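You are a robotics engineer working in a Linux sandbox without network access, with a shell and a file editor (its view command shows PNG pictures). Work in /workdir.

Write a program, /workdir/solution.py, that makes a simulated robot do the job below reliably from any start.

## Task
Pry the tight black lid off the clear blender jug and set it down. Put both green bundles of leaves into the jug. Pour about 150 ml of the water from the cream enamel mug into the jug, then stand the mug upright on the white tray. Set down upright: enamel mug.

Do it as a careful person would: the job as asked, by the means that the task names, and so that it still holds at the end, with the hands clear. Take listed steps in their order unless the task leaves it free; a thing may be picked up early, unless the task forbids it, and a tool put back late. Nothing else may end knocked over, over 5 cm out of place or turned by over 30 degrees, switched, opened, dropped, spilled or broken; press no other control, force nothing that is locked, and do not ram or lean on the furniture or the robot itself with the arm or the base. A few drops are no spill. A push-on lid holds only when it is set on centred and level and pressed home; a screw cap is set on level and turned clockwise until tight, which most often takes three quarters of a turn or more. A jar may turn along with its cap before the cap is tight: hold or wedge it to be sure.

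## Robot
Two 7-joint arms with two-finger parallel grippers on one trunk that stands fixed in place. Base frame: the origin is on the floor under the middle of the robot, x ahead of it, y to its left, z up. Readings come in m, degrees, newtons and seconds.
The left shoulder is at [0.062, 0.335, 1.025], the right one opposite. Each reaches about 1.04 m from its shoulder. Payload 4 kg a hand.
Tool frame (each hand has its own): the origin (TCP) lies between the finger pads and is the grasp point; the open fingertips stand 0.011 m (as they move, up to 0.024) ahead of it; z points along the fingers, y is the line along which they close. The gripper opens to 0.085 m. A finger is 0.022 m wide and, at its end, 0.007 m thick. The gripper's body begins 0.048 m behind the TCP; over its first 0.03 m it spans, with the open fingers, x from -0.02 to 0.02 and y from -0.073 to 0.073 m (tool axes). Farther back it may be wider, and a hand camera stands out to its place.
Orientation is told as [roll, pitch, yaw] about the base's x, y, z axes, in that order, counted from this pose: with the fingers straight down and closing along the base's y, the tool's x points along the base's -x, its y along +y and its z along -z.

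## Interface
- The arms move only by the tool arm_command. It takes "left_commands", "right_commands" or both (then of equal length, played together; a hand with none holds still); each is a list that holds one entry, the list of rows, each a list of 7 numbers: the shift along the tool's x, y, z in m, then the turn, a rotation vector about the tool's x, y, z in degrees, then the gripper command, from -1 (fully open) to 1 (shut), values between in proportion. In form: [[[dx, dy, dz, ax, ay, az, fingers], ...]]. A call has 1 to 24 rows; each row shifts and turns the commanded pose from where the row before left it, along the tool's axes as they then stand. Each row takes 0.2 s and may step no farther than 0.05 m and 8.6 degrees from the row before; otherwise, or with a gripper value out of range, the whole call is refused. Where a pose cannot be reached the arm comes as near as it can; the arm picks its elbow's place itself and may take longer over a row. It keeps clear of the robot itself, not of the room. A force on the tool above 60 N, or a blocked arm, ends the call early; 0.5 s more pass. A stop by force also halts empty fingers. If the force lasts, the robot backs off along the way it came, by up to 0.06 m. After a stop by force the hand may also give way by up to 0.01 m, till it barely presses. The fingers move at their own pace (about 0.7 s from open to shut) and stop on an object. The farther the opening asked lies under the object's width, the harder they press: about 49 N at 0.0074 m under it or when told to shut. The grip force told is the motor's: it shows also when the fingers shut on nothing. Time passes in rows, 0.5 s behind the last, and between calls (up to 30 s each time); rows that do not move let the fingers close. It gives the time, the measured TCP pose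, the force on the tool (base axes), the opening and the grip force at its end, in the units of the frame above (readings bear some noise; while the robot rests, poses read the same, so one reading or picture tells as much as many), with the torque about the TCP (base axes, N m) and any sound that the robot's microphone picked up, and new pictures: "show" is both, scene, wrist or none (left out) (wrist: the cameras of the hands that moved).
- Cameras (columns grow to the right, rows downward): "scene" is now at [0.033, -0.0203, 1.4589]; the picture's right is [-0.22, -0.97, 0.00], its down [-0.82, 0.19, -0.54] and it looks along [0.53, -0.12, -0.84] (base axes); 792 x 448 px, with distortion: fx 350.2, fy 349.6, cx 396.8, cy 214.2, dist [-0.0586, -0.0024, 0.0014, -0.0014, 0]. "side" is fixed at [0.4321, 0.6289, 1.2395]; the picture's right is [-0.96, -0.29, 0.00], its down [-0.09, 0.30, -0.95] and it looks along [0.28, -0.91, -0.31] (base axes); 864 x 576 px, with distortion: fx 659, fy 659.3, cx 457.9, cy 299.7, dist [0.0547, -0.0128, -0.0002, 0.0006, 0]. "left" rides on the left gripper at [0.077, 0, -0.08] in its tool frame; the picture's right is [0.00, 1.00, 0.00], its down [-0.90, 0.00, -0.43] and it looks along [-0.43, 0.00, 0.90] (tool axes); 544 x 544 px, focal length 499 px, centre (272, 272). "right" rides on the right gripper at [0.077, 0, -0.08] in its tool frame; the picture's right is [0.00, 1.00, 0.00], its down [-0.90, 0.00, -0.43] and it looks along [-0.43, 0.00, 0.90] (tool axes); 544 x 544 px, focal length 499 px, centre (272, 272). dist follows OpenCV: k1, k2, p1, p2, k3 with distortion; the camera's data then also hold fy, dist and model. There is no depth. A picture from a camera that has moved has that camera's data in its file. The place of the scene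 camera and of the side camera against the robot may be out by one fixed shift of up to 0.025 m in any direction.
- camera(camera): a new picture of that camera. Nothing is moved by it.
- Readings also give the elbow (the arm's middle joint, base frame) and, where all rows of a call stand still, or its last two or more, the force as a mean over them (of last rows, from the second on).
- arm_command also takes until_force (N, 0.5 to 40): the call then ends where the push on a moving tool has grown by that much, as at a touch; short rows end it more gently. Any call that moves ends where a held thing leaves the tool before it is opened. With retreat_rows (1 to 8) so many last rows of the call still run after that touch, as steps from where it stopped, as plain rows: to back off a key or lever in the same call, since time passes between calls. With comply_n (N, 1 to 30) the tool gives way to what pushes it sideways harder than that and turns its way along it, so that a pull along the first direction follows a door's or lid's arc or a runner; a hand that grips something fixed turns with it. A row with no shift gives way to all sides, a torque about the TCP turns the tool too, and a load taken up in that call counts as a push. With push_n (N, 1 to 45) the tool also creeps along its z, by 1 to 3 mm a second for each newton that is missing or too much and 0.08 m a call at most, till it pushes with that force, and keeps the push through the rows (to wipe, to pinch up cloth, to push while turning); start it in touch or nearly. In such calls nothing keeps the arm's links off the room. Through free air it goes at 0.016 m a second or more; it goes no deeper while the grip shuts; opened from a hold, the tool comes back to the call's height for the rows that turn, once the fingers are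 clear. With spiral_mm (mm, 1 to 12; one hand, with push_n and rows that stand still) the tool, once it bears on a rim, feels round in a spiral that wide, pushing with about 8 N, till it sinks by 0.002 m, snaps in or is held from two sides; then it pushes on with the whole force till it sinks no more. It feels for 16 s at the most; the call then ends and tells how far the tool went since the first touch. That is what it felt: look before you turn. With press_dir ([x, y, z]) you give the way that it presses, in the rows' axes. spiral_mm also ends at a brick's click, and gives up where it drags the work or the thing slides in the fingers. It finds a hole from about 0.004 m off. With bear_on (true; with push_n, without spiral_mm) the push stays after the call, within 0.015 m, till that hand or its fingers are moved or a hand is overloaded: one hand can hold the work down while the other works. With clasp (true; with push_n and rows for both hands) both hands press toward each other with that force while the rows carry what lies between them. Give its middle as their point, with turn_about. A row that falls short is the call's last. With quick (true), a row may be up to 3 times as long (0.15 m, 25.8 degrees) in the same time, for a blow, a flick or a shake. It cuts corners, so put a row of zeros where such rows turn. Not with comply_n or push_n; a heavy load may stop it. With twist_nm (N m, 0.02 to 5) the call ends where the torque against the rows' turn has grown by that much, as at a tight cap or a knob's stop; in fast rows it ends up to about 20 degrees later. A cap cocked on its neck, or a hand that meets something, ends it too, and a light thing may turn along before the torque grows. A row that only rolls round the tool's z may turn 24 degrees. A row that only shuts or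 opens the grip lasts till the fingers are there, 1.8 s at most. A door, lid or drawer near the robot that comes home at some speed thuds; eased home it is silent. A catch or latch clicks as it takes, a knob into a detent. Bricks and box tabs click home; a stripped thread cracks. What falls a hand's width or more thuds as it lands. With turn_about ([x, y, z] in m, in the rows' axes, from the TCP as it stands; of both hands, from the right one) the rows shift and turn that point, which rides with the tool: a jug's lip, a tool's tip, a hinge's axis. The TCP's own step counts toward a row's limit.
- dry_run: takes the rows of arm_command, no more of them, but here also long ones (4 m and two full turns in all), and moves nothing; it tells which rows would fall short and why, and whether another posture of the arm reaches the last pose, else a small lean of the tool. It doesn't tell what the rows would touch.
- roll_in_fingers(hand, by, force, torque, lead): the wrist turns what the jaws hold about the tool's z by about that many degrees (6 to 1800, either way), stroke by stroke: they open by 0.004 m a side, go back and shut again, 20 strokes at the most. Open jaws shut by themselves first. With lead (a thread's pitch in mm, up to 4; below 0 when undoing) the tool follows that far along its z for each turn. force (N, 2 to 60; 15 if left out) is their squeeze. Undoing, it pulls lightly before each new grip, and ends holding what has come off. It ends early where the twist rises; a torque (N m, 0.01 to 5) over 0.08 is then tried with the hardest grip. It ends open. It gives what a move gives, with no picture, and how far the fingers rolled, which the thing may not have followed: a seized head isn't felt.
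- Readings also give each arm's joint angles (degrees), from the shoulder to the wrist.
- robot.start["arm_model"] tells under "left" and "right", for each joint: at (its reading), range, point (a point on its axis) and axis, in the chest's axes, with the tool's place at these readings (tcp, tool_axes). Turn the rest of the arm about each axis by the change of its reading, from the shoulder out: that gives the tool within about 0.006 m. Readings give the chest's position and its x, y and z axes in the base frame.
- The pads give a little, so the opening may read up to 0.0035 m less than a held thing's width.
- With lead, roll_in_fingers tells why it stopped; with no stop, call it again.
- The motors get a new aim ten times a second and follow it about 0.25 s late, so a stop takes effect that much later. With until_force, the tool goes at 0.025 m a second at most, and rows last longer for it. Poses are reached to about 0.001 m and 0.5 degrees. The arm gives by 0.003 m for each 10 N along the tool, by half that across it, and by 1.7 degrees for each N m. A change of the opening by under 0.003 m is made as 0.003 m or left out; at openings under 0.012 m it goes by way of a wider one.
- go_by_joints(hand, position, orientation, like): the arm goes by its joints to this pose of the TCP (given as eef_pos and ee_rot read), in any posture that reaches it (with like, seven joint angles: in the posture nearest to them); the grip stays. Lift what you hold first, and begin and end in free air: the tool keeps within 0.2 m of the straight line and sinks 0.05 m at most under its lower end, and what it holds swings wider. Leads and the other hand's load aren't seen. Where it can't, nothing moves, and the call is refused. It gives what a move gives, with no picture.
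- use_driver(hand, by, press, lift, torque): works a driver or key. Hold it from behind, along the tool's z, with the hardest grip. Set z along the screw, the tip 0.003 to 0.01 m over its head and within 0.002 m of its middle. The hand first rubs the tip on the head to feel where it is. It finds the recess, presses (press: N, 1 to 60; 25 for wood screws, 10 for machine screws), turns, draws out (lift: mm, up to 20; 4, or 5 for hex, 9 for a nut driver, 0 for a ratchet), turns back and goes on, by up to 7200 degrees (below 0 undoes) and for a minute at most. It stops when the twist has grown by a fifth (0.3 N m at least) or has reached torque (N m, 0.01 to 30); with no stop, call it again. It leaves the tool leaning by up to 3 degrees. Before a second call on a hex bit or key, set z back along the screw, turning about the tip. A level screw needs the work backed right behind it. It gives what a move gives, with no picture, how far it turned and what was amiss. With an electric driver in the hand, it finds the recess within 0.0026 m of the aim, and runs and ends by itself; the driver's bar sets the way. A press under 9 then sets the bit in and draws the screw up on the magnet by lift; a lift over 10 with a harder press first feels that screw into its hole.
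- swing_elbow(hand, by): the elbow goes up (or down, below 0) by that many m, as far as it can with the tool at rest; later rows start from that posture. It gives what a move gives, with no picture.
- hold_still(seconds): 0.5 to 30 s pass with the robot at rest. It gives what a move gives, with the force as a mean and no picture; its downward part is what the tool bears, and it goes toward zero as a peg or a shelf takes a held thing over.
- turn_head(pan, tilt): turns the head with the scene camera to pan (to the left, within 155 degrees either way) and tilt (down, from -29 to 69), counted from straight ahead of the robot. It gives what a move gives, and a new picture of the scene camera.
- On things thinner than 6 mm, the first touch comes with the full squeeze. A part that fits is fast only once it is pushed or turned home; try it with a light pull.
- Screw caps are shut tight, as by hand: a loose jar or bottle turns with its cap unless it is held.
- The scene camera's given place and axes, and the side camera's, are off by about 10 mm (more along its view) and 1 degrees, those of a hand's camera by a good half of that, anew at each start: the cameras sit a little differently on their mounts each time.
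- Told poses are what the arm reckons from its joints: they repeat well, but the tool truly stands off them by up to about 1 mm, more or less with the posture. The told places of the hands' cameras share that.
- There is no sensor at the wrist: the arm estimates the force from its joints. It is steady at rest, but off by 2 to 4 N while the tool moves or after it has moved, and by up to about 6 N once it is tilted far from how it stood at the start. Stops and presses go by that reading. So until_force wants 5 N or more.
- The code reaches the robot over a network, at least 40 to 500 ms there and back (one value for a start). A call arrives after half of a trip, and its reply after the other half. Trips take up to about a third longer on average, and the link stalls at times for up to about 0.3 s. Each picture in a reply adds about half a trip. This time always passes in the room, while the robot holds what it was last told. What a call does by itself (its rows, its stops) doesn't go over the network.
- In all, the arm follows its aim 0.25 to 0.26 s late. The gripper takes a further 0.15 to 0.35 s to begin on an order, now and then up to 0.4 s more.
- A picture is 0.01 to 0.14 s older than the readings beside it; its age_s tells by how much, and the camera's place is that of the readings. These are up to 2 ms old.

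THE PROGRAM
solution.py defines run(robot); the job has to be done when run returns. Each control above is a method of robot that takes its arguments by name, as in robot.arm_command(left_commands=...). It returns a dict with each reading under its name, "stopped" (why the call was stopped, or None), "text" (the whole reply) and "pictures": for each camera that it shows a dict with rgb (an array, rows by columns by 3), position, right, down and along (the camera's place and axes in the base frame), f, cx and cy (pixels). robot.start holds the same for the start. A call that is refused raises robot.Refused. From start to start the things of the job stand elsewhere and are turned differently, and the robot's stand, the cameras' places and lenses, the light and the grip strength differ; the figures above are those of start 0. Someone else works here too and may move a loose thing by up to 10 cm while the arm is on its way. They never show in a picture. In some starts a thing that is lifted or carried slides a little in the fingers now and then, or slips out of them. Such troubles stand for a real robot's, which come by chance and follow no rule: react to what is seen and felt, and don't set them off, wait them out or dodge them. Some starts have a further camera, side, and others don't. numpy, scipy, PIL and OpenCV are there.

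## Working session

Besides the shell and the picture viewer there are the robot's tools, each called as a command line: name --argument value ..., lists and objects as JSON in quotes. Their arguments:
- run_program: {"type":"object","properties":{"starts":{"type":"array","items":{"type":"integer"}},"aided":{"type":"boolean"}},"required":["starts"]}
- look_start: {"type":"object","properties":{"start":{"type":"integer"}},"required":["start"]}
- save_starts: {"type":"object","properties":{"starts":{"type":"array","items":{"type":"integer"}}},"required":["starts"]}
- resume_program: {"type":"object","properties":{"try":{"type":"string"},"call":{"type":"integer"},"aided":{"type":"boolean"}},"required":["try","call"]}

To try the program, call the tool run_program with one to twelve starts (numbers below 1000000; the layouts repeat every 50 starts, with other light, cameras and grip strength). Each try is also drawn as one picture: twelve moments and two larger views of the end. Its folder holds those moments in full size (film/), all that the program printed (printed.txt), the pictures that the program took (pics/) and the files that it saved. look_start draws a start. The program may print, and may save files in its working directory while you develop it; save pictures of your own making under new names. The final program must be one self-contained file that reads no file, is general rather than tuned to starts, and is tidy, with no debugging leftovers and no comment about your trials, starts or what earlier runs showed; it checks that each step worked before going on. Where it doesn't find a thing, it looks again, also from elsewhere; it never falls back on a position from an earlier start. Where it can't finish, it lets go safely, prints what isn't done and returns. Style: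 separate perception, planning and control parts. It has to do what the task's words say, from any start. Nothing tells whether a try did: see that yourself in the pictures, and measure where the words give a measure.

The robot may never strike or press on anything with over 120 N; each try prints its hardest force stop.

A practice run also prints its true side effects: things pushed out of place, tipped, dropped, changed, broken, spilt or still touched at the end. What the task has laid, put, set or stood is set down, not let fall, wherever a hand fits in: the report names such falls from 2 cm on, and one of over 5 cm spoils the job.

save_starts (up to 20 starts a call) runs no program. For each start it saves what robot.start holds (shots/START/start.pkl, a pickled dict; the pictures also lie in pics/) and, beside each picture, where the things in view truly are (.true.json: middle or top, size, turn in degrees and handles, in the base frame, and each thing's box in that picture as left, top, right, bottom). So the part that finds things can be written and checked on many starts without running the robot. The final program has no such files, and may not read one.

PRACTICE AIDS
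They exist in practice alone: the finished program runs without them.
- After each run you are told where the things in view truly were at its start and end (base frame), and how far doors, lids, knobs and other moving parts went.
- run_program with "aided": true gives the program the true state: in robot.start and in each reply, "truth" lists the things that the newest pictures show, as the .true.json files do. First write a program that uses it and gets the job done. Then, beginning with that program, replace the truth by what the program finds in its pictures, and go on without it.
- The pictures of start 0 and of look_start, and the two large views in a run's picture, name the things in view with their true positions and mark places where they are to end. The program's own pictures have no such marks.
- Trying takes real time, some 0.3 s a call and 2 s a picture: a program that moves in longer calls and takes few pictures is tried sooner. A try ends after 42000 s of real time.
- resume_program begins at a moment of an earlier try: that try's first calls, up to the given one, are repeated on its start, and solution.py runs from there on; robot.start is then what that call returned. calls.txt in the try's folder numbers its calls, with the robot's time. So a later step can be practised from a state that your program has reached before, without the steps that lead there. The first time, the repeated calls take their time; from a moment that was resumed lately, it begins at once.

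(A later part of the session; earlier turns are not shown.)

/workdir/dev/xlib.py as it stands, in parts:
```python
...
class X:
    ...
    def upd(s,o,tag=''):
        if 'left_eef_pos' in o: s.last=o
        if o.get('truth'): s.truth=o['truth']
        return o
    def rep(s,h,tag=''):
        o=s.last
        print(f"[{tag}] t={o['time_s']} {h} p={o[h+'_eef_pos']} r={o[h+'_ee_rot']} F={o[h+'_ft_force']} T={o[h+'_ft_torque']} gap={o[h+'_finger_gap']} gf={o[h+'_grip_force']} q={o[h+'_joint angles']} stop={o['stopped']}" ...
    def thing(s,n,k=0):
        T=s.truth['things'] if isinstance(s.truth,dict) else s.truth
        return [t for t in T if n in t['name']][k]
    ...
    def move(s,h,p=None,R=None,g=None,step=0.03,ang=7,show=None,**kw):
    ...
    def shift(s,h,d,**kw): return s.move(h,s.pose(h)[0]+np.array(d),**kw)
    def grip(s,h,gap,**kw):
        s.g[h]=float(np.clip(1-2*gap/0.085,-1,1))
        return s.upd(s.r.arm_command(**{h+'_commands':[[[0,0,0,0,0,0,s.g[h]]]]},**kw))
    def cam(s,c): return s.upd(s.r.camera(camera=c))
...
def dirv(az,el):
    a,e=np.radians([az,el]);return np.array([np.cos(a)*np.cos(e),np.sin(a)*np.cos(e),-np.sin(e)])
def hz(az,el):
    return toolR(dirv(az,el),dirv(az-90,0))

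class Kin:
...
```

```bash
cd /workdir; ls; ls dev runs; cat dev/xlib.py; cat dev/e7.py
```

```text
dev
pics
runs
shots
solution.py
start0
dev:
c.jpg
crop.py
e1.py
e2.py
e3.py
e4.py
e5.py
e6.py
e7.py
fitpol.py
m1.jpg
m2.jpg
mont.py
summ.py
top.py
xlib.py

runs:
003_start1
004_start9
005_start9
006_start26
007_start9
008_start9
009_start2
import numpy as np, json, time, os
from scipy.spatial.transform import Rotation as Rot
R0=np.diag([-1.,1,-1])
def rpy2R(r): return Rot.from_euler('xyz',r,degrees=True).as_matrix()@R0
def R2rpy(R): return Rot.from_matrix(R@R0).as_euler('xyz',degrees=True)
def rot(axis,deg):
    a=np.array(axis,float); return Rot.from_rotvec(a/np.linalg.norm(a)*np.radians(deg)).as_matrix()
def toolR(z,y):
    z=np.array(z,float);z/=np.linalg.norm(z);y=np.array(y,float);y-=z*(y@z);y/=np.linalg.norm(y)
    return np.column_stack([np.cross(y,z),y,z])
class X:
    def __init__(s,robot):
        s.r=robot;s.last=robot.start;s.g={'left':-1,'right':-1};s.truth=robot.start.get('truth')
        for h in s.g:
            if s.last[h+'_grip_force']>5: s.g[h]=1
    def pose(s,h): return np.array(s.last[h+'_eef_pos']),rpy2R(s.last[h+'_ee_rot'])
    def upd(s,o,tag=''):
        if 'left_eef_pos' in o: s.last=o
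        if o.get('truth'): s.truth=o['truth']
        return o
    def rep(s,h,tag=''):
        o=s.last
        print(f"[{tag}] t={o['time_s']} {h} p={o[h+'_eef_pos']} r={o[h+'_ee_rot']} F={o[h+'_ft_force']} T={o[h+'_ft_torque']} gap={o[h+'_finger_gap']} gf={o[h+'_grip_force']} q={o[h+'_joint angles']} stop={o['stopped']}")
    def thing(s,n,k=0):
        T=s.truth['things'] if isinstance(s.truth,dict) else s.truth
        return [t for t in T if n in t['name']][k]
    def rows(s,p0,Ra,p1,Rb,g,step=0.03,ang=7):
        rv=Rot.from_matrix(Ra.T@Rb).as_rotvec()
        n=max(1,int(np.ceil(max(np.linalg.norm(p1-p0)/step,np.degrees(np.linalg.norm(rv))/ang))))
        out=[];R=Ra
        for i in range(n):
            out.append(list(R.T@(p1-p0)/n)+list(np.degrees(rv/n))+[g]);R=R@Rot.from_rotvec(rv/n).as_matrix()
        return [[float(v) for v in r] for r in out]
    def move(s,h,p=None,R=None,g=None,step=0.03,ang=7,show=None,**kw):
        p0,Ra=s.pose(h)
        p=p0 if p is None else np.array(p,float);R=Ra if R is None else R
        if g is not None: s.g[h]=g
        rows=s.rows(p0,Ra,p,R,s.g[h],step,ang)
        for i in range(0,len(rows),24):
            a=dict(kw)
            if show and i+24>=len(rows): a['show']=show
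            o=s.upd(s.r.arm_command(**{h+'_commands':[rows[i:i+24]]},**a))
            if o['stopped']: break
        return o
    def shift(s,h,d,**kw): return s.move(h,s.pose(h)[0]+np.array(d),**kw)
    def grip(s,h,gap,**kw):
        s.g[h]=float(np.clip(1-2*gap/0.085,-1,1))
        return s.upd(s.r.arm_command(**{h+'_commands':[[[0,0,0,0,0,0,s.g[h]]]]},**kw))
    def cam(s,c): return s.upd(s.r.camera(camera=c))
    def joints(s,h,p,R,like=None):
        a={} if like is None else {'like':[float(v) for v in like]}
        return s.upd(s.r.go_by_joints(hand=h,position=[float(v) for v in p],orientation=[float(v) for v in R2rpy(R)],**a))
def dirv(az,el):
    a,e=np.radians([az,el]);return np.array([np.cos(a)*np.cos(e),np.sin(a)*np.cos(e),-np.sin(e)])
def hz(az,el):
    return toolR(dirv(az,el),dirv(az-90,0))

class Kin:
    def __init__(s,robot,h):
        m=robot.start['arm_model'][h] if hasattr(robot,'start') else robot['arm_model'][h]
        s.at=np.array(m['at']);s.rng=np.array(m['range']);c=np.array([0,0,1.0248])
        s.pt=np.array(m['point'])+c;s.ax=np.array(m['axis']);s.ax/=np.linalg.norm(s.ax,axis=1)[:,None]
        s.tcp=np.array(m['tcp'])+c;s.R=Rot.from_matrix(np.array(m['tool_axes']).T).as_matrix()
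    def fk(s,q):
        R=np.eye(3);t=np.zeros(3);P=[];A=[]
        for i in range(7):
            P.append(R@s.pt[i]+t);A.append(R@s.ax[i])
            Q=rot(s.ax[i],q[i]-s.at[i]);t=t+R@(s.pt[i]-Q@s.pt[i]);R=R@Q
        p=R@s.tcp+t;P=np.array(P);A=np.array(A)
        return p,R@s.R,np.vstack([np.cross(A,p-P).T,A.T]),P
    def ik(s,p,R,q0,n=100):
        q=np.array(q0,float)
        for _ in range(n):
            a,B,J,_p=s.fk(q);e=np.r_[p-a,Rot.from_matrix(R@B.T).as_rotvec()*0.3];J[3:]*=0.3
            d=np.degrees(J.T@np.linalg.solve(J@J.T+1e-4*np.eye(6),e));d*=min(1,10/max(abs(d).max(),1e-9))
            q=np.clip(q+d,s.rng[:,0],s.rng[:,1])
            if np.linalg.norm(e)<1e-4:break
        return q,np.linalg.norm(e)
def goto(x,h,p,R,K):
    k=K[h];p=np.array(p,float);w=p-R[:,2]*0.309-k.pt[1];az=-np.degrees(np.arctan2(w[1],w[0]))
    best=None
    for j5,j6,j7 in((0,60,0),(0,60,120),(0,60,-120),(0,-40,0),(80,50,-80),(-80,50,80)):
        q,e=k.ik(p,R,[az,30,0,70,j5,j6,j7])
        c=e*1e4+abs(q[2])+0.3*abs(q[4])+0.3*abs(q[6])
        if best is None or c<best[0]:best=(c,q,e)
    o=x.joints(h,p,R,best[1]);print('goto',best[1].round(),round(best[2],4),o[h+'_joint angles'])
    return o
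import pickle
def run(robot):
    x=X(robot);K={h:Kin(robot,h) for h in('left','right')}
    rng=np.random.default_rng(1);log=[]
    for h,sy in(('left',1),('right',-1)):
        other='right' if h=='left' else 'left'
        try: goto(x,other,[0.3,-sy*0.62,1.2],hz(-sy*50,60),K)
        except robot.Refused as e: print(e)
        for ep in range(6):
            try: goto(x,h,[0.5,sy*0.3,1.15],hz(0,55),K)
            except robot.Refused as e: print(e)
            for k in range(3):
                p=np.array([rng.uniform(0.5,0.75),rng.uniform(-0.25,0.35)*sy if h=='left' else rng.uniform(-0.3,0.15),rng.uniform(1.08,1.2)])
                R=hz(rng.uniform(-70,30)*sy,rng.uniform(15,70))@rot([0,0,1],rng.uniform(-100,100))
                p0,Ra=x.pose(h);rows=x.rows(p0,Ra,p,R,-1)
                t=robot.dry_run(**{h+'_commands':[rows[:24]]})['text'];print('dry',t)
                for i in range(0,min(24,len(rows)),3):
                    q0=x.last[h+'_joint angles'];t0=x.last['time_s']
                    o=x.upd(robot.arm_command(**{h+'_commands':[rows[i:i+3]]}))
                    log.append((h,q0,rows[i:i+3],o[h+'_joint angles'],o['time_s']-t0,[k for k in o if 'reach' in k]))
                x.rep(h)
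            q0=x.last[h+'_joint angles']
            o=x.upd(robot.arm_command(**{h+'_commands':[[[0,0,0,0,0,0,-1]]*10]}));x.rep(h,'still')
            if ep<2:
                try:
                    o=x.upd(robot.swing_elbow(hand=h,by=0.1));x.rep(h,'swing');print(o['text'].split('\n')[-3:])
                except robot.Refused as e: print(e)
    pickle.dump((robot.start['arm_model'],log),open('log.pkl','wb'))
```

```bash
cd /workdir; cat dev/summ.py; python3 dev/summ.py; cat dev/top.py dev/mont.py dev/crop.py
```

```text
import pickle,json,glob,sys,os
for n in range(50):
    if not os.path.exists(f'shots/{n}'): continue
    s=pickle.load(open(f'shots/{n}/start.pkl','rb'))
    T=json.load(open(f'shots/{n}/pics/000_scene.true.json'))['things']
    print(n,'side' in s['pictures'],s['left_eef_pos'],s['right_eef_pos'],s['head pan, tilt'])
    o=[]
    for t in T:
        if 'size' not in t: o.append(str(t)); continue
        if t['name'] in('blender lid',): continue
        o.append(f"{t['name'][-6:]} {t.get('centre',t.get('top'))} {t['yaw']:.0f}")
    print('   ',' | '.join(o))
0 True [0.4557, 0.0587, 1.1562] [0.3704, -0.2725, 1.1562] [-12.9, 57.3]
    er jug [0.616, -0.455, 0.853] -33 | bundle [0.804, 0.024, 0.787] -176 | bundle [0.806, -0.036, 0.783] -168 | el cup [0.596, 0.069, 0.805] 178 | g tray [0.814, -0.113, 0.764] -176 | ea box [0.655, -0.615, 1.197] 0
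1 True [0.3581, 0.1145, 1.1556] [0.419, -0.1904, 1.1563] [-10.8, 45.6]
    er jug [0.684, -0.199, 0.853] 26 | bundle [0.779, -0.018, 0.787] -8 | bundle [0.79, 0.041, 0.783] 0 | el cup [0.579, 0.324, 0.805] -5 | g tray [0.798, 0.118, 0.764] -8 | ea box [0.655, -0.515, 1.197] 0 | {'name': 'blender rotor', 'centre': [0.663, -0.209, 0.783], 'moves': 'turns', 'axis': [0.0, 0.0, 1.0], 'pivot': [0.663, -0.209, 0.783], 'now': 0.0, 'shut_open': [0.0, 360.0], 'box': [413, 215, 430, 228]}
2 True [0.4595, 0.0174, 1.1561] [0.3328, -0.3172, 1.1978] [-3.6, 49.4]
    er jug [0.857, -0.468, 0.853] 91 | bundle [0.732, 0.008, 0.787] -163 | bundle [0.747, -0.05, 0.783] -155 | el cup [0.684, 0.152, 0.805] 0 | g tray [0.772, -0.123, 0.764] -163
3 True [0.3738, 0.0455, 1.2226] [0.3807, -0.2575, 1.1561] [-20.9, 47.5]
    er jug [0.738, -0.347, 0.853] 172 | bundle [0.603, -0.047, 0.787] -95 | bundle [0.662, -0.055, 0.783] -87 | el cup [0.618, 0.151, 0.805] 8 | g tray [0.739, -0.059, 0.764] -95 | ea box [0.655, -0.565, 1.197] 0
4 True [0.3666, 0.0845, 1.1561] [0.2661, -0.613, 1.2071] [-14.1, 54.2]
    er jug [0.722, -0.35, 0.853] 63 | bundle [0.833, 0.035, 0.787] 100 | bundle [0.774, 0.027, 0.783] 108 | el cup [0.789, 0.25, 0.805] -84 | g tray [0.698, 0.011, 0.764] 100 | ea box [0.655, -0.615, 1.197] 0 | {'name': 'oven door', 'centre': [0.608, -0.796, 0.981], 'handles': [[0.564, -0.795, 1.138]], 'moves': 'turns', 'axis': [0.0, -1.0, 0.0], 'pivot': [0.609, -0.85, 0.79], 'now': 0.0, 'shut_open': [0.0, 88.0], 'box': [533, -10, 766, 164]}
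5 True [0.3636, 0.0984, 1.2011] [0.3945, -0.2361, 1.1876] [-8.0, 42.0]
    er jug [0.692, -0.224, 0.853] 48 | bundle [0.551, 0.029, 0.787] -83 | bundle [0.61, 0.033, 0.783] -75 | el cup [0.837, 0.287, 0.805] -12 | g tray [0.687, 0.046, 0.764] -82 | ea box [0.655, -0.565, 1.197] 0
6 True [0.4594, 0.0148, 1.1561] [0.3619, -0.4576, 1.156] [-11.0, 41.0]
    er jug [0.668, -0.452, 0.853] 84 | bundle [0.614, -0.182, 0.787] -89 | bundle [0.674, -0.184, 0.783] -81 | el cup [0.719, 0.087, 0.805] -108 | g tray [0.751, -0.179, 0.764] -89 | ea box [0.705, -0.615, 1.197] 0
7 True [0.3661, 0.0876, 1.1558] [0.3949, -0.2357, 1.156] [-11.0, 46.5]
    er jug [0.593, -0.424, 0.853] -115 | bundle [0.829, 0.07, 0.787] 115 | bundle [0.774, 0.048, 0.783] 123 | el cup [0.575, 0.277, 0.805] 85 | g tray [0.705, 0.012, 0.764] 115 | ea box [0.655, -0.565, 1.197] 0
8 True [0.455, 0.0635, 1.1562] [0.2285, -0.6319, 1.1559] [-20.2, 47.5]
    er jug [0.708, -0.441, 0.853] -172 | bundle [0.903, -0.087, 0.787] 101 | bundle [0.845, -0.095, 0.783] 109 | el cup [0.726, 0.162, 0.805] -59 | g tray [0.769, -0.113, 0.764] 101
9 True [0.3581, 0.1164, 1.1555] [0.4204, -0.1848, 1.156] [2.2, 41.8]
    er jug [0.635, -0.24, 0.853] 61 | bundle [0.673, 0.232, 0.787] -172 | bundle [0.678, 0.172, 0.783] -164 | el cup [0.582, 0.41, 0.805] 94 | g tray [0.691, 0.096, 0.764] -172 | ea box [0.655, -0.515, 1.197] 0 | {'name': 'blender rotor', 'centre': [0.623, -0.261, 0.783], 'moves': 'turns', 'axis': [0.0, 0.0, 1.0], 'pivot': [0.623, -0.261, 0.783], 'now': 0.0, 'shut_open': [0.0, 360.0], 'box': [525, 286, 551, 306]}
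10 True [0.355, 0.1221, 1.1554] [0.4108, -0.2067, 1.1563] [-8.1, 42.7]
    er jug [0.641, -0.188, 0.853] 30 | bundle [0.594, 0.108, 0.787] -87 | bundle [0.654, 0.108, 0.783] -79 | el cup [0.57, 0.325, 0.805] 0 | g tray [0.731, 0.116, 0.764] -86 | {'name': 'blender rotor', 'centre': [0.621, -0.2, 0.783], 'moves': 'turns', 'axis': [0.0, 0.0, 1.0], 'pivot': [0.621, -0.2, 0.783], 'now': 0.0, 'shut_open': [0.0, 360.0], 'box': [428, 253, 445, 268]} | ea box [0.655, -0.565, 1.197] 0
11 True [0.3608, 0.1066, 1.1561] [0.3251, -0.1895, 1.2331] [-7.5, 43.8]
    er jug [0.786, -0.264, 0.853] 120 | bundle [0.7, -0.097, 0.787] 0 | bundle [0.703, -0.038, 0.783] 8 | el cup [0.615, 0.296, 0.805] 8 | g tray [0.7, 0.04, 0.764] 0
12 True [0.3626, 0.1016, 1.1809] [0.2634, -0.6089, 1.1563] [-3.3, 51.1]
    er jug [0.724, -0.426, 0.853] 141 | bundle [0.693, 0.153, 0.787] 177 | bundle [0.687, 0.094, 0.783] -175 | el cup [0.579, 0.325, 0.805] 0 | g tray [0.686, 0.016, 0.764] 177 | ea box [0.655, -0.565, 1.197] 0 | {'name': 'oven door', 'centre': [0.608, -0.746, 0.981], 'handles': [[0.564, -0.745, 1.138]], 'moves': 'turns', 'axis': [0.0, -1.0, 0.0], 'pivot': [0.609, -0.8, 0.79], 'now': 0.0, 'shut_open': [0.0, 88.0], 'box': [571, 47, 826, 203]}
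13 True [0.3732, 0.0487, 1.2135] [0.3235, -0.3264, 1.2206] [-5.2, 52.6]
    er jug [0.668, -0.385, 0.853] 13 | bundle [0.663, -0.225, 0.787] 0 | bundle [0.665, -0.165, 0.783] 8 | el cup [0.61, 0.175, 0.805] 18 | g tray [0.662, -0.088, 0.764] 1 | ea box [0.655, -0.515, 1.197] 0
14 True [0.3719, 0.0536, 1.202] [0.2716, -0.6082, 1.156] [-8.2, 39.3]
    er jug [0.796, -0.357, 0.853] -99 | bundle [0.866, -0.066, 0.787] 51 | bundle [0.821, -0.027, 0.783] 59 | el cup [0.657, 0.336, 0.805] -83 | g tray [0.759, 0.019, 0.764] 52 | ea box [0.705, -0.565, 1.197] 0 | {'name': 'oven door', 'centre': [0.658, -0.746, 0.981], 'handles': [[0.614, -0.745, 1.138]], 'moves': 'turns', 'axis': [0.0, -1.0, 0.0], 'pivot': [0.659, -0.8, 0.79], 'now': 0.0, 'shut_open': [0.0, 88.0], 'box': [549, 107, 787, 263]}
15 True [0.3713, 0.0609, 1.1562] [0.2746, -0.6047, 1.2108] [-8.2, 41.3]
    er jug [0.692, -0.298, 0.853] -109 | bundle [0.615, -0.027, 0.787] -86 | bundle [0.675, -0.025, 0.783] -78 | el cup [0.651, 0.241, 0.805] 73 | g tray [0.752, -0.017, 0.764] -86 | ea box [0.655, -0.565, 1.197] 0 | {'name': 'oven door', 'centre': [0.608, -0.746, 0.981], 'handles': [[0.564, -0.745, 1.138]], 'moves': 'turns', 'axis': [0.0, -1.0, 0.0], 'pivot': [0.609, -0.8, 0.79], 'now': 0.0, 'shut_open': [0.0, 88.0], 'box': [549, 97, 784, 255]}
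16 True [0.4597, 0.0034, 1.156] [0.3461, -0.4184, 1.1786] [-27.4, 51.1]
    er jug [0.71, -0.507, 0.853] 8 | bundle [0.675, -0.021, 0.787] 168 | bundle [0.66, -0.079, 0.783] 176 | el cup [0.634, 0.125, 0.805] 0 | g tray [0.646, -0.155, 0.764] 168 | ea box [0.655, -0.615, 1.197] 0
17 True [0.4562, 0.0568, 1.1558] [0.364, -0.2809, 1.1843] [4.0, 53.1]
    er jug [0.61, -0.34, 0.853] 105 | bundle [0.858, -0.027, 0.787] 84 | bundle [0.799, -0.018, 0.783] 92 | el cup [0.739, 0.218, 0.805] -133 | g tray [0.722, -0.012, 0.764] 84 | ea box [0.655, -0.565, 1.197] 0
18 True [0.4597, 0.0066, 1.1849] [0.3564, -0.2906, 1.2199] [-0.9, 50.3]
    er jug [0.747, -0.429, 0.853] -135 | bundle [0.625, -0.126, 0.787] -98 | bundle [0.684, -0.137, 0.783] -90 | el cup [0.634, 0.2, 0.805] 0 | g tray [0.761, -0.145, 0.764] -98 | ea box [0.655, -0.615, 1.197] 0
19 True [0.4596, -0.0129, 1.1563] [0.384, -0.4415, 1.1558] [-16.1, 55.3]
    er jug [0.606, -0.432, 0.853] 142 | bundle [0.564, -0.113, 0.787] -99 | bundle [0.622, -0.124, 0.783] -91 | el cup [0.719, 0.086, 0.805] -16 | g tray [0.699, -0.133, 0.764] -98 | ea box [0.655, -0.565, 1.197] 0 | {'name': 'oven door', 'centre': [0.608, -0.746, 0.981], 'handles': [[0.564, -0.745, 1.138]], 'moves': 'turns', 'axis': [0.0, -1.0, 0.0], 'pivot': [0.609, -0.8, 0.79], 'now': 0.0, 'shut_open': [0.0, 88.0], 'box': [522, -41, 773, 153]} | {'name': 'blender rotor', 'centre': [0.624, -0.447, 0.783], 'moves': 'turns', 'axis': [0.0, 0.0, 1.0], 'pivot': [0.624, -0.447, 0.783], 'now': -0.0, 'shut_open': [0.0, 360.0], 'box': [489, 143, 510, 151]}
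20 True [0.3724, 0.052, 1.2011] [0.3601, -0.285, 1.1824] [-7.5, 50.2]
    er jug [0.703, -0.377, 0.853] -39 | bundle [0.647, 0.078, 0.787] -110 | bundle [0.702, 0.055, 0.783] -102 | el cup [0.592, 0.275, 0.805] 0 | g tray [0.776, 0.031, 0.764] -110 | ea box [0.655, -0.615, 1.197] 0
21 True [0.3717, 0.0577, 1.1557] [0.3616, -0.2838, 1.197] [-6.0, 41.0]
    er jug [0.623, -0.444, 0.853] -1 | bundle [0.812, -0.128, 0.787] 83 | bundle [0.753, -0.117, 0.783] 90 | el cup [0.827, 0.185, 0.805] -1 | g tray [0.676, -0.11, 0.764] 83 | ea box [0.655, -0.565, 1.197] 0
22 True [0.4558, 0.0628, 1.1563] [0.3865, -0.2486, 1.1562] [-21.3, 41.2]
    er jug [0.625, -0.399, 0.853] -3 | bundle [0.792, 0.015, 0.787] 149 | bundle [0.759, -0.035, 0.783] 157 | el cup [0.896, 0.208, 0.805] 21 | g tray [0.722, -0.103, 0.764] 149
23 True [0.3408, 0.1575, 1.2169] [0.4011, -0.2253, 1.1562] [0.7, 35.0]
    er jug [0.831, -0.238, 0.853] -8 | bundle [0.675, 0.125, 0.787] -88 | bundle [0.735, 0.124, 0.783] -80 | el cup [0.644, 0.325, 0.805] 0 | g tray [0.812, 0.13, 0.764] -88
24 True [0.3595, 0.1132, 1.1558] [0.3894, -0.2451, 1.1559] [2.9, 53.8]
    er jug [0.594, -0.276, 0.853] -175 | bundle [0.906, 0.008, 0.787] 102 | bundle [0.847, -0.002, 0.783] 110 | el cup [0.566, 0.255, 0.805] 87 | g tray [0.772, -0.021, 0.764] 102 | ea box [0.655, -0.515, 1.197] 0 | {'name': 'blender rotor', 'centre': [0.617, -0.274, 0.783], 'moves': 'turns', 'axis': [0.0, 0.0, 1.0], 'pivot': [0.617, -0.274, 0.783], 'now': -0.0, 'shut_open': [0.0, 360.0], 'box': [539, 173, 566, 194]}
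25 True [0.3707, 0.0675, 1.1554] [0.3918, -0.2407, 1.156] [-2.7, 41.3]
    er jug [0.665, -0.337, 0.853] 27 | bundle [0.648, -0.007, 0.787] -99 | bundle [0.706, -0.018, 0.783] -91 | el cup [0.703, 0.203, 0.805] -114 | g tray [0.783, -0.027, 0.764] -98 | ea box [0.655, -0.565, 1.197] 0
26 True [0.3623, 0.101, 1.1558] [0.3771, -0.2636, 1.1861] [-13.1, 52.0]
    er jug [0.724, -0.38, 0.853] -138 | bundle [0.804, -0.118, 0.787] 6 | bundle [0.8, -0.059, 0.783] 14 | el cup [0.62, 0.275, 0.805] 0 | g tray [0.789, 0.018, 0.764] 6
27 True [0.4597, -0.0093, 1.1561] [0.3312, -0.3187, 1.2161] [-5.0, 36.8]
    er jug [0.774, -0.425, 0.853] -151 | bundle [0.57, -0.121, 0.787] -105 | bundle [0.626, -0.14, 0.783] -97 | el cup [0.634, 0.176, 0.805] 0 | g tray [0.702, -0.157, 0.764] -105 | ea box [0.655, -0.615, 1.197] 0
28 True [0.4562, 0.0622, 1.1566] [0.321, -0.1962, 1.2026] [-5.2, 44.8]
    er jug [0.622, -0.389, 0.853] -49 | bundle [0.859, 0.026, 0.787] 91 | bundle [0.799, 0.028, 0.783] 98 | el cup [0.571, 0.325, 0.805] 0 | g tray [0.722, 0.024, 0.764] 91
29 True [0.3758, -0.0161, 1.2262] [0.3446, -0.3035, 1.2065] [-3.3, 41.6]
    er jug [0.583, -0.457, 0.853] 82 | bundle [0.646, -0.089, 0.787] -101 | bundle [0.704, -0.103, 0.783] -93 | el cup [0.634, 0.245, 0.805] 0 | g tray [0.781, -0.115, 0.764] -101 | ea box [0.655, -0.615, 1.197] 0
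import pickle,json,sys,cv2,numpy as np
sys.path.insert(0,'dev')
from mont import mont
def proj(c,P):
    d=P-np.array(c['position']);z=d@np.array(c['along']);x=d@np.array(c['right'])/z;y=d@np.array(c['down'])/z
    if 'dist' in c:
        k1,k2,p1,p2,k3=c['dist'];r=x*x+y*y;s=1+k1*r+k2*r*r
        x,y=x*s+2*p1*x*y+p2*(r+2*x*x),y*s+p1*(r+2*y*y)+2*p2*x*y
    return np.stack([c['f']*x+c['cx'],c.get('fy',c['f'])*y+c['cy']],-1)
S=400
def px(p): return (int((0.75-p[1])*S),int((1.1-p[0])*S))
ims=[];L=[]
for n in range(int(sys.argv[1]),int(sys.argv[2])):
    s=pickle.load(open(f'shots/{n}/start.pkl','rb'));c=s['pictures']['scene']
    xs=1.1-np.arange(int(0.7*S))/S;ys=0.75-np.arange(int(1.55*S))/S
    Y,Xg=np.meshgrid(ys,xs);P=np.stack([Xg,Y,np.full_like(Y,0.76)],-1)
    uv=proj(c,P).astype(np.float32)
    im=cv2.remap(c['rgb'][...,::-1],uv[...,0],uv[...,1],cv2.INTER_LINEAR)
    im=(255*(im/255.)**0.7).astype(np.uint8)
    T={}
    for t in json.load(open(f'shots/{n}/pics/000_scene.true.json'))['things']:
        T[t['name']]=t
    l=dict(T['blender jug']);a=np.radians(l['yaw']);l['centre']=np.array(l['centre'][:2])-0.0235*np.array([np.cos(a),np.sin(a)]);cv2.circle(im,px(l['centre']),int(0.058*S),(0,0,255),1)
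    cv2.line(im,px(l['centre']),px(np.array(l['centre'][:2])+0.105*np.array([np.cos(a),np.sin(a)])),(0,0,255),2)
    l=T['enamel cup'];a=np.radians(l['yaw']);d=np.array([np.cos(a),np.sin(a)]);m=np.array(l['centre'][:2])-0.014*d
    cv2.circle(im,px(m),int(0.04*S),(0,255,0),1);cv2.line(im,px(m),px(m+0.068*d),(0,255,0),2)
    for sh,col in((0.335,(255,128,0)),(-0.335,(255,0,255))):
        cv2.circle(im,px((0.062,sh)),int(0.95*S),col,1)
    for y in np.arange(-0.7,0.71,0.1): cv2.line(im,px((0.4,y)),px((0.42,y)),(0,0,0),1)
    for x in np.arange(0.5,1.1,0.1): cv2.line(im,px((x,0.75)),px((x,0.72)),(0,255,255),1)
    if 'pandan tea box' in T: cv2.circle(im,px(T['pandan tea box']['centre']),3,(0,255,255),-1)
    ims.append(im);L.append(n)
cv2.imwrite(sys.argv[3],mont(ims,3,1,L))
import sys,cv2,numpy as np
def mont(files,cols,scale=1.0,labels=None):
    ims=[cv2.imread(f) if isinstance(f,str) else f for f in files]
    ims=[cv2.resize(i,None,fx=scale,fy=scale,interpolation=cv2.INTER_AREA if scale<1 else cv2.INTER_CUBIC) for i in ims]
    h=max(i.shape[0] for i in ims);w=max(i.shape[1] for i in ims)
    rows=(len(ims)+cols-1)//cols
    M=np.zeros((rows*h,cols*w,3),np.uint8)
    for k,i in enumerate(ims):
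        i=i.copy()
        if labels: cv2.putText(i,str(labels[k]),(4,16),0,0.55,(0,255,255),2)
        M[k//cols*h:k//cols*h+i.shape[0],k%cols*w:k%cols*w+i.shape[1]]=i
    return M
if __name__=='__main__':
    out,cols,scale=sys.argv[1],int(sys.argv[2]),float(sys.argv[3])
    fs=sys.argv[4:]
    cv2.imwrite(out,mont(fs,cols,scale,[ '/'.join([f.split('/')[-3] if len(f.split('/'))>2 else '',f.split('/')[-1][:-4]]) for f in fs]))
import sys,cv2,json,numpy as np
sys.path.insert(0,'dev')
from mont import mont
name,cam=sys.argv[1],sys.argv[2]
ims=[];L=[]
for n in sys.argv[3:]:
    T=json.load(open(f'shots/{n}/pics/000_{cam}.true.json'))['things']
    im=cv2.imread(f'shots/{n}/pics/000_{cam}.png')
    for t in T:
        if name in t['name'] and 'box' in t:
            l,u,r,b=t['box'];cx,cy=(l+r)//2,(u+b)//2;h=int(max(r-l,b-u)*0.75)
            c=cv2.getRectSubPix(im,(2*h,2*h),(cx,cy))
            ims.append(cv2.resize(c,(600,600),interpolation=cv2.INTER_CUBIC));L.append(n)
cv2.imwrite('dev/c.jpg',mont(ims,3,1,L))
```

View /workdir/start0/pics/000_scene.png

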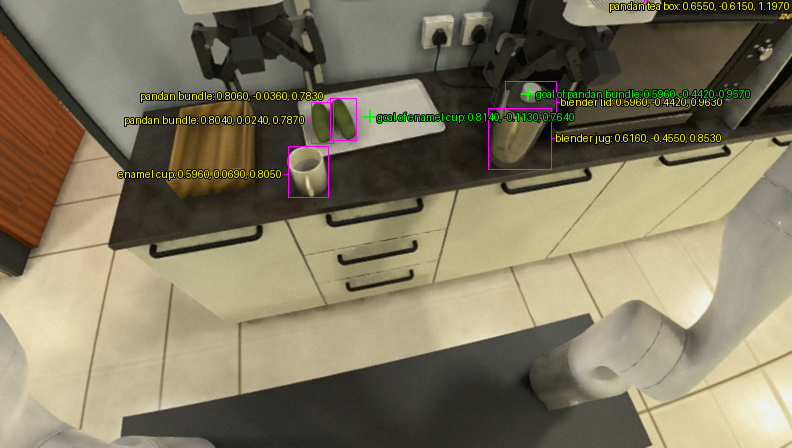

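View /workdir/start0/pics/000_side.png

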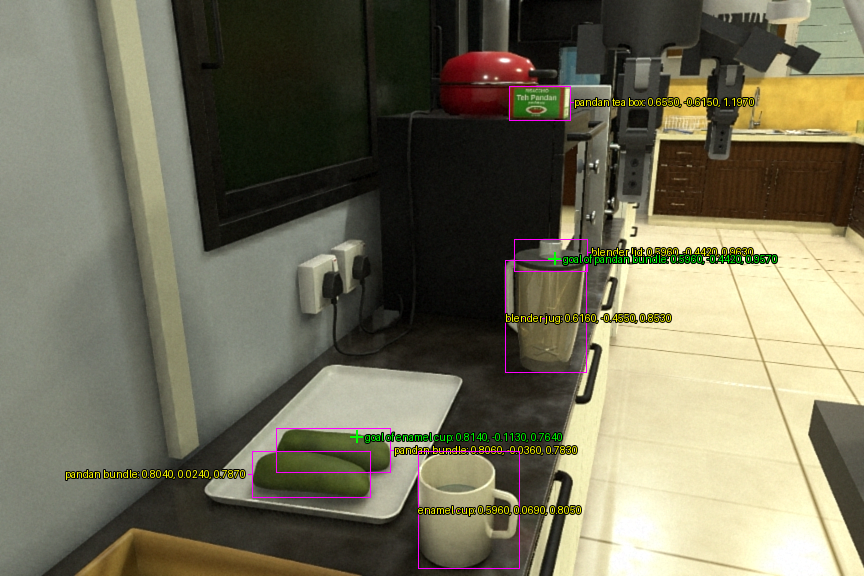

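```bash
cd /workdir; cat dev/e6.py; cat dev/e2.py; ls runs/008_start9 runs/008_start9/pics; cat runs/008_start9/calls.txt | tail -20
```

```text
FLIP=np.diag([-1.,-1,1])
def run(robot):
    x=X(robot);K={h:Kin(robot,h) for h in('left','right')}
    j=x.thing('jug');J=np.array(j['centre'])-0.0235*dirv(j['yaw'],0);J[2]=0;print(j)
    x.move('right',[0.33,-0.4,1.1],hz(0,55))
    for n,(u,d) in enumerate(((0.02,0.012),(-0.02,-0.01))):
        x.cam('scene')
        bs=[t for t in x.truth if 'bundle' in t['name'] and t['centre'][2]<0.8]
        b=min(bs,key=lambda t:t['centre'][1]);print(b)
        az=(b['yaw']+90)%180-90;B=np.array(b['centre']);R=hz(az,40)
        G=B-dirv(az,0)*0.056;G[2]=0.789
        if n==0: x.move('left',G+[0,0,0.12],R,g=1-2*0.058/0.085)
        else: goto(x,'left',G+[0,0,0.2],R,K);x.move('left',G+[0,0,0.12],R,g=1-2*0.058/0.085)
        x.move('left',G+[0,0,0.04],R,show='wrist');x.rep('left','above')
        x.move('left',G,R,show='wrist',step=0.01);x.rep('left','at')
        for g in (0.044,0.040,0.036,0.032,0.028):
            x.grip('left',g);x.rep('left','grip')
            if x.last['left_grip_force']>8:break
        print(x.truth[1:3])
        x.shift('left',[0,0,0.1],show='wrist');x.rep('left','lifted');print(x.truth[1:3])
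        x.move('left',[0.6,0.05,1.1])
        al=-20;R2=hz(al,50)@FLIP
        T=J+dirv(al,0)*u+[0,0,0.945-d]
        goto(x,'left',T+[-0.03,0.08,0.2],R2,K);x.rep('left','turned')
        x.move('left',T+[0,0,0.16],R2,show='wrist');x.rep('left','over');x.cam('side');print(x.truth[1:3])
        x.move('left',T+[0,0,0.09],R2,step=0.015);x.rep('left','in')
        x.move('left',T,R2,until_force=5,show='wrist');x.rep('left','in');x.cam('side');print(x.truth[:3])
        x.grip('left',x.last['left_finger_gap']+0.008,show='wrist');x.rep('left','rel');print(x.last.get('heard'),x.truth[:3])
        x.shift('left',[0,0,0.04],step=0.01);x.shift('left',[0,0,0.1],show='wrist');x.cam('side');print(x.truth[:3])
        x.shift('left',[-0.05,0.2,0.05])
    x.move('right',[J[0]-0.05,J[1],1.05],hz(0,60),show='wrist')
    x.move('right',[0.33,-0.4,1.1],hz(0,55))
def dirv(az,el):
    a,e=np.radians([az,el]);return np.array([np.cos(a)*np.cos(e),np.sin(a)*np.cos(e),-np.sin(e)])
def hz(az,el):
    return toolR(dirv(az,el),dirv(az-90,0))
def run(robot):
    x=X(robot)
    lid=np.array(x.thing('lid')['centre']); yaw=x.thing('jug')['yaw']
    out=dirv(yaw,0)
    hp=np.array([lid[0],lid[1],0.85])+out*0.094
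    RL=hz(-75,20)
    x.joints('left',hp-RL[:,2]*0.15+[0,0,0.15],RL);x.rep('left','pre')
    RR=hz(10,60)
    x.joints('right',[lid[0]-0.06,lid[1],1.1],RR);x.rep('right','pre')
    x.move('left',hp-RL[:,2]*0.08,RL,show='wrist',g=-0.3);x.rep('left','pre2')
    x.move('left',hp,RL,show='wrist',step=0.015);x.rep('left','at')
    x.grip('left',0,show='wrist');x.rep('left','grip')
    x.move('right',[lid[0]-0.02,lid[1],1.03],RR,show='wrist',g=-0.5);x.rep('right','pre')
    x.move('right',[lid[0]-0.006,lid[1]-0.001,0.985],RR,show='wrist',step=0.015);x.rep('right','at')
    x.grip('right',0,show='wrist');x.rep('right','grip')
    x.cam('side')
    print(x.thing('lid'),x.thing('jug'))
    for i in range(22):
        o=x.shift('right',[0,0,0.002]);x.rep('right','lift');x.rep('left','lift')
        print('   ',[(k,v) for k,v in o.items() if 'sound' in k or 'hear' in k], x.thing('lid')['centre'],x.thing('lid')['tilt'],x.thing('jug')['centre'],x.thing('jug')['tilt'])
    o=x.cam('side');x.cam('left');x.cam('right')
    print(x.last['text'])
    print(x.thing('lid'),x.thing('jug'))
runs/008_start9:
calls.txt
film
film.png
pics
printed.txt
solution.py

runs/008_start9/pics:
062_left.json
062_left.png
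065_scene.json
065_scene.png
067_left.json
067_left.png
068_left.json
068_left.png
073_left.json
073_left.png
39 54.5 s arm_command
40 56.0 s arm_command
41 57.5 s arm_command
42 59.5 s arm_command
43 62.4 s arm_command
44 64.7 s arm_command
45 68.3 s arm_command
46 71.4 s arm_command
47 73.5 s arm_command
48 76.7 s arm_command
49 78.3 s arm_command
50 78.5 s camera
51 80.0 s arm_command
52 81.2 s arm_command
53 82.7 s arm_command
54 84.0 s arm_command
55 85.0 s arm_command
56 86.8 s arm_command
57 88.3 s arm_command
58 90.7 s arm_command
```

```bash
cd /workdir; cut -c1-330 runs/008_start9/printed.txt | tail -22
cat > dev/e8.py <<'EOF'
FLIP=np.diag([-1.,-1,1])
def roll(x,h,deg):
    n=int(np.ceil(abs(deg)/20));x.upd(x.r.arm_command(**{h+'_commands':[[[0,0,0,0,0,deg/n,x.g[h]]]*n]}))
def show(x):
    print('   ',[(t['name'][-6:],t['centre'],t.get('tilt')) for t in x.truth if 'bundle' in t['name'] or 'jug' in t['name']],x.last.get('heard'))
def run(robot):
    x=X(robot);K={h:Kin(robot,h) for h in('left','right')}
    x.g['left']=1-2*0.036/0.085
    x.cam('scene')
    j=x.thing('jug');J=np.array(j['centre'])-0.0235*dirv(j['yaw'],0);J[2]=0;print(j)
    x.rep('left')
    for n,(u,d) in enumerate(((0.02,0.012),(-0.02,0.005))):
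        if n==1:
            x.cam('scene')
            bs=[t for t in x.truth if 'bundle' in t['name'] and t['centre'][2]<0.8]
            b=min(bs,key=lambda t:t['centre'][1]);print(b)
            az=(b['yaw']+90)%180-90;B=np.array(b['centre']);R=hz(az,40)
            G=B-dirv(az,0)*0.058;G[2]=0.790
            x.move('left',G+[0,0,0.2],R,g=1-2*0.058/0.085)
            x.move('left',G+[0,0,0.04],R,show='wrist');x.rep('left','above')
            x.move('left',G,R,show='wrist',step=0.01);x.rep('left','at')
            x.grip('left',0.034);x.rep('left','grip')
            x.shift('left',[0,0,0.1],show='wrist');x.rep('left','lifted');show(x)
        al=-25
        x.move('left',[0.62,-0.05,1.1],hz(al,50));x.rep('left','mid')
        s=-1 if x.last['left_joint angles'][6]>0 else 1
        roll(x,'left',s*175);x.rep('left','rolled')
        R2=hz(al,50)@FLIP
        T=J+dirv(al,0)*u+[0,0,0.945-d]
        x.move('left',T+[0,0,0.16],R2,show='wrist');x.rep('left','over');x.cam('side');show(x)
        x.move('left',T+[0,0,0.09],R2,step=0.015);x.rep('left','in')
        x.move('left',T,R2,until_force=5,show='wrist');x.rep('left','in');x.cam('side');show(x)
        x.grip('left',x.last['left_finger_gap']+0.008,show='wrist');x.rep('left','rel');show(x)
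        x.shift('left',[0,0,0.04],step=0.01);x.shift('left',[0,0,0.1],show='wrist');x.cam('side');show(x)
        x.move('left',[0.62,-0.05,1.1]);roll(x,'left',-s*175);x.shift('left',[-0.05,0.2,0.0])
    x.move('right',[J[0]-0.05,J[1],1.05],hz(0,60),show='wrist')
    x.move('right',[0.33,-0.4,1.1],hz(0,55))
EOF
cat dev/xlib.py dev/e8.py > solution.py
```

```text
[{'name': 'pandan bundle', 'centre': [0.673, 0.232, 0.787], 'size': [0.15, 0.05, 0.05], 'yaw': -172.0, 'tilt': 17, 'foot_top_z': [0.754, 0.82]}, {'name': 'pandan bundle', 'centre': [0.679, 0.171, 0.783], 'size': [0.15, 0.05, 0.05], 'yaw': -163.0, 'tilt': 35, 'foot_top_z': [0.74, 0.825]}]
[lifted] t=88.3 left p=[0.6238, 0.1561, 0.8899] r=[-0.1, 49.8, -163.9] F=[-0.4, 0.2, -0.1] T=[-0.46, 0.01, 0.22] gap=0.0391 gf=16.2 q=[71.6, 48.9, 56.3, 113.8, -30.5, -0.1, -24.8] stop=None
[{'name': 'pandan bundle', 'centre': [0.673, 0.232, 0.787], 'size': [0.15, 0.05, 0.05], 'yaw': -172.0, 'tilt': 17, 'foot_top_z': [0.754, 0.82]}, {'name': 'pandan bundle', 'centre': [0.679, 0.172, 0.883], 'size': [0.15, 0.05, 0.05], 'yaw': -163.0, 'tilt': 35, 'foot_top_z': [0.841, 0.926]}]
Traceback (most recent call last):
  File "solution.py", line 111, in run
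    goto(x,'left',T+[-0.03,0.08,0.2],R2,K);x.rep('left','turned')
    ~~~~^^^^^^^^^^^^^^^^^^^^^^^^^^^^^^^^^^
  File "solution.py", line 86, in goto
    o=x.joints(h,p,R,best[1]);print('goto',best[1].round(),round(best[2],4),o[h+'_joint angles'])
  File "solution.py", line 52, in joints
    return s.upd(s.r.go_by_joints(hand=h,position=[float(v) for v in p],orientation=[float(v) for v in R2rpy(R)],**a))
                 ~~~~~~~~~~~~~~~~^^^^^^^^^^^^^^^^^^^^^^^^^^^^^^^^^^^^^^^^^^^^^^^^^^^^^^^^^^^^^^^^^^^^^^^^^^^^^^^^^^^^
Refused: it found no way there; nothing moved
```

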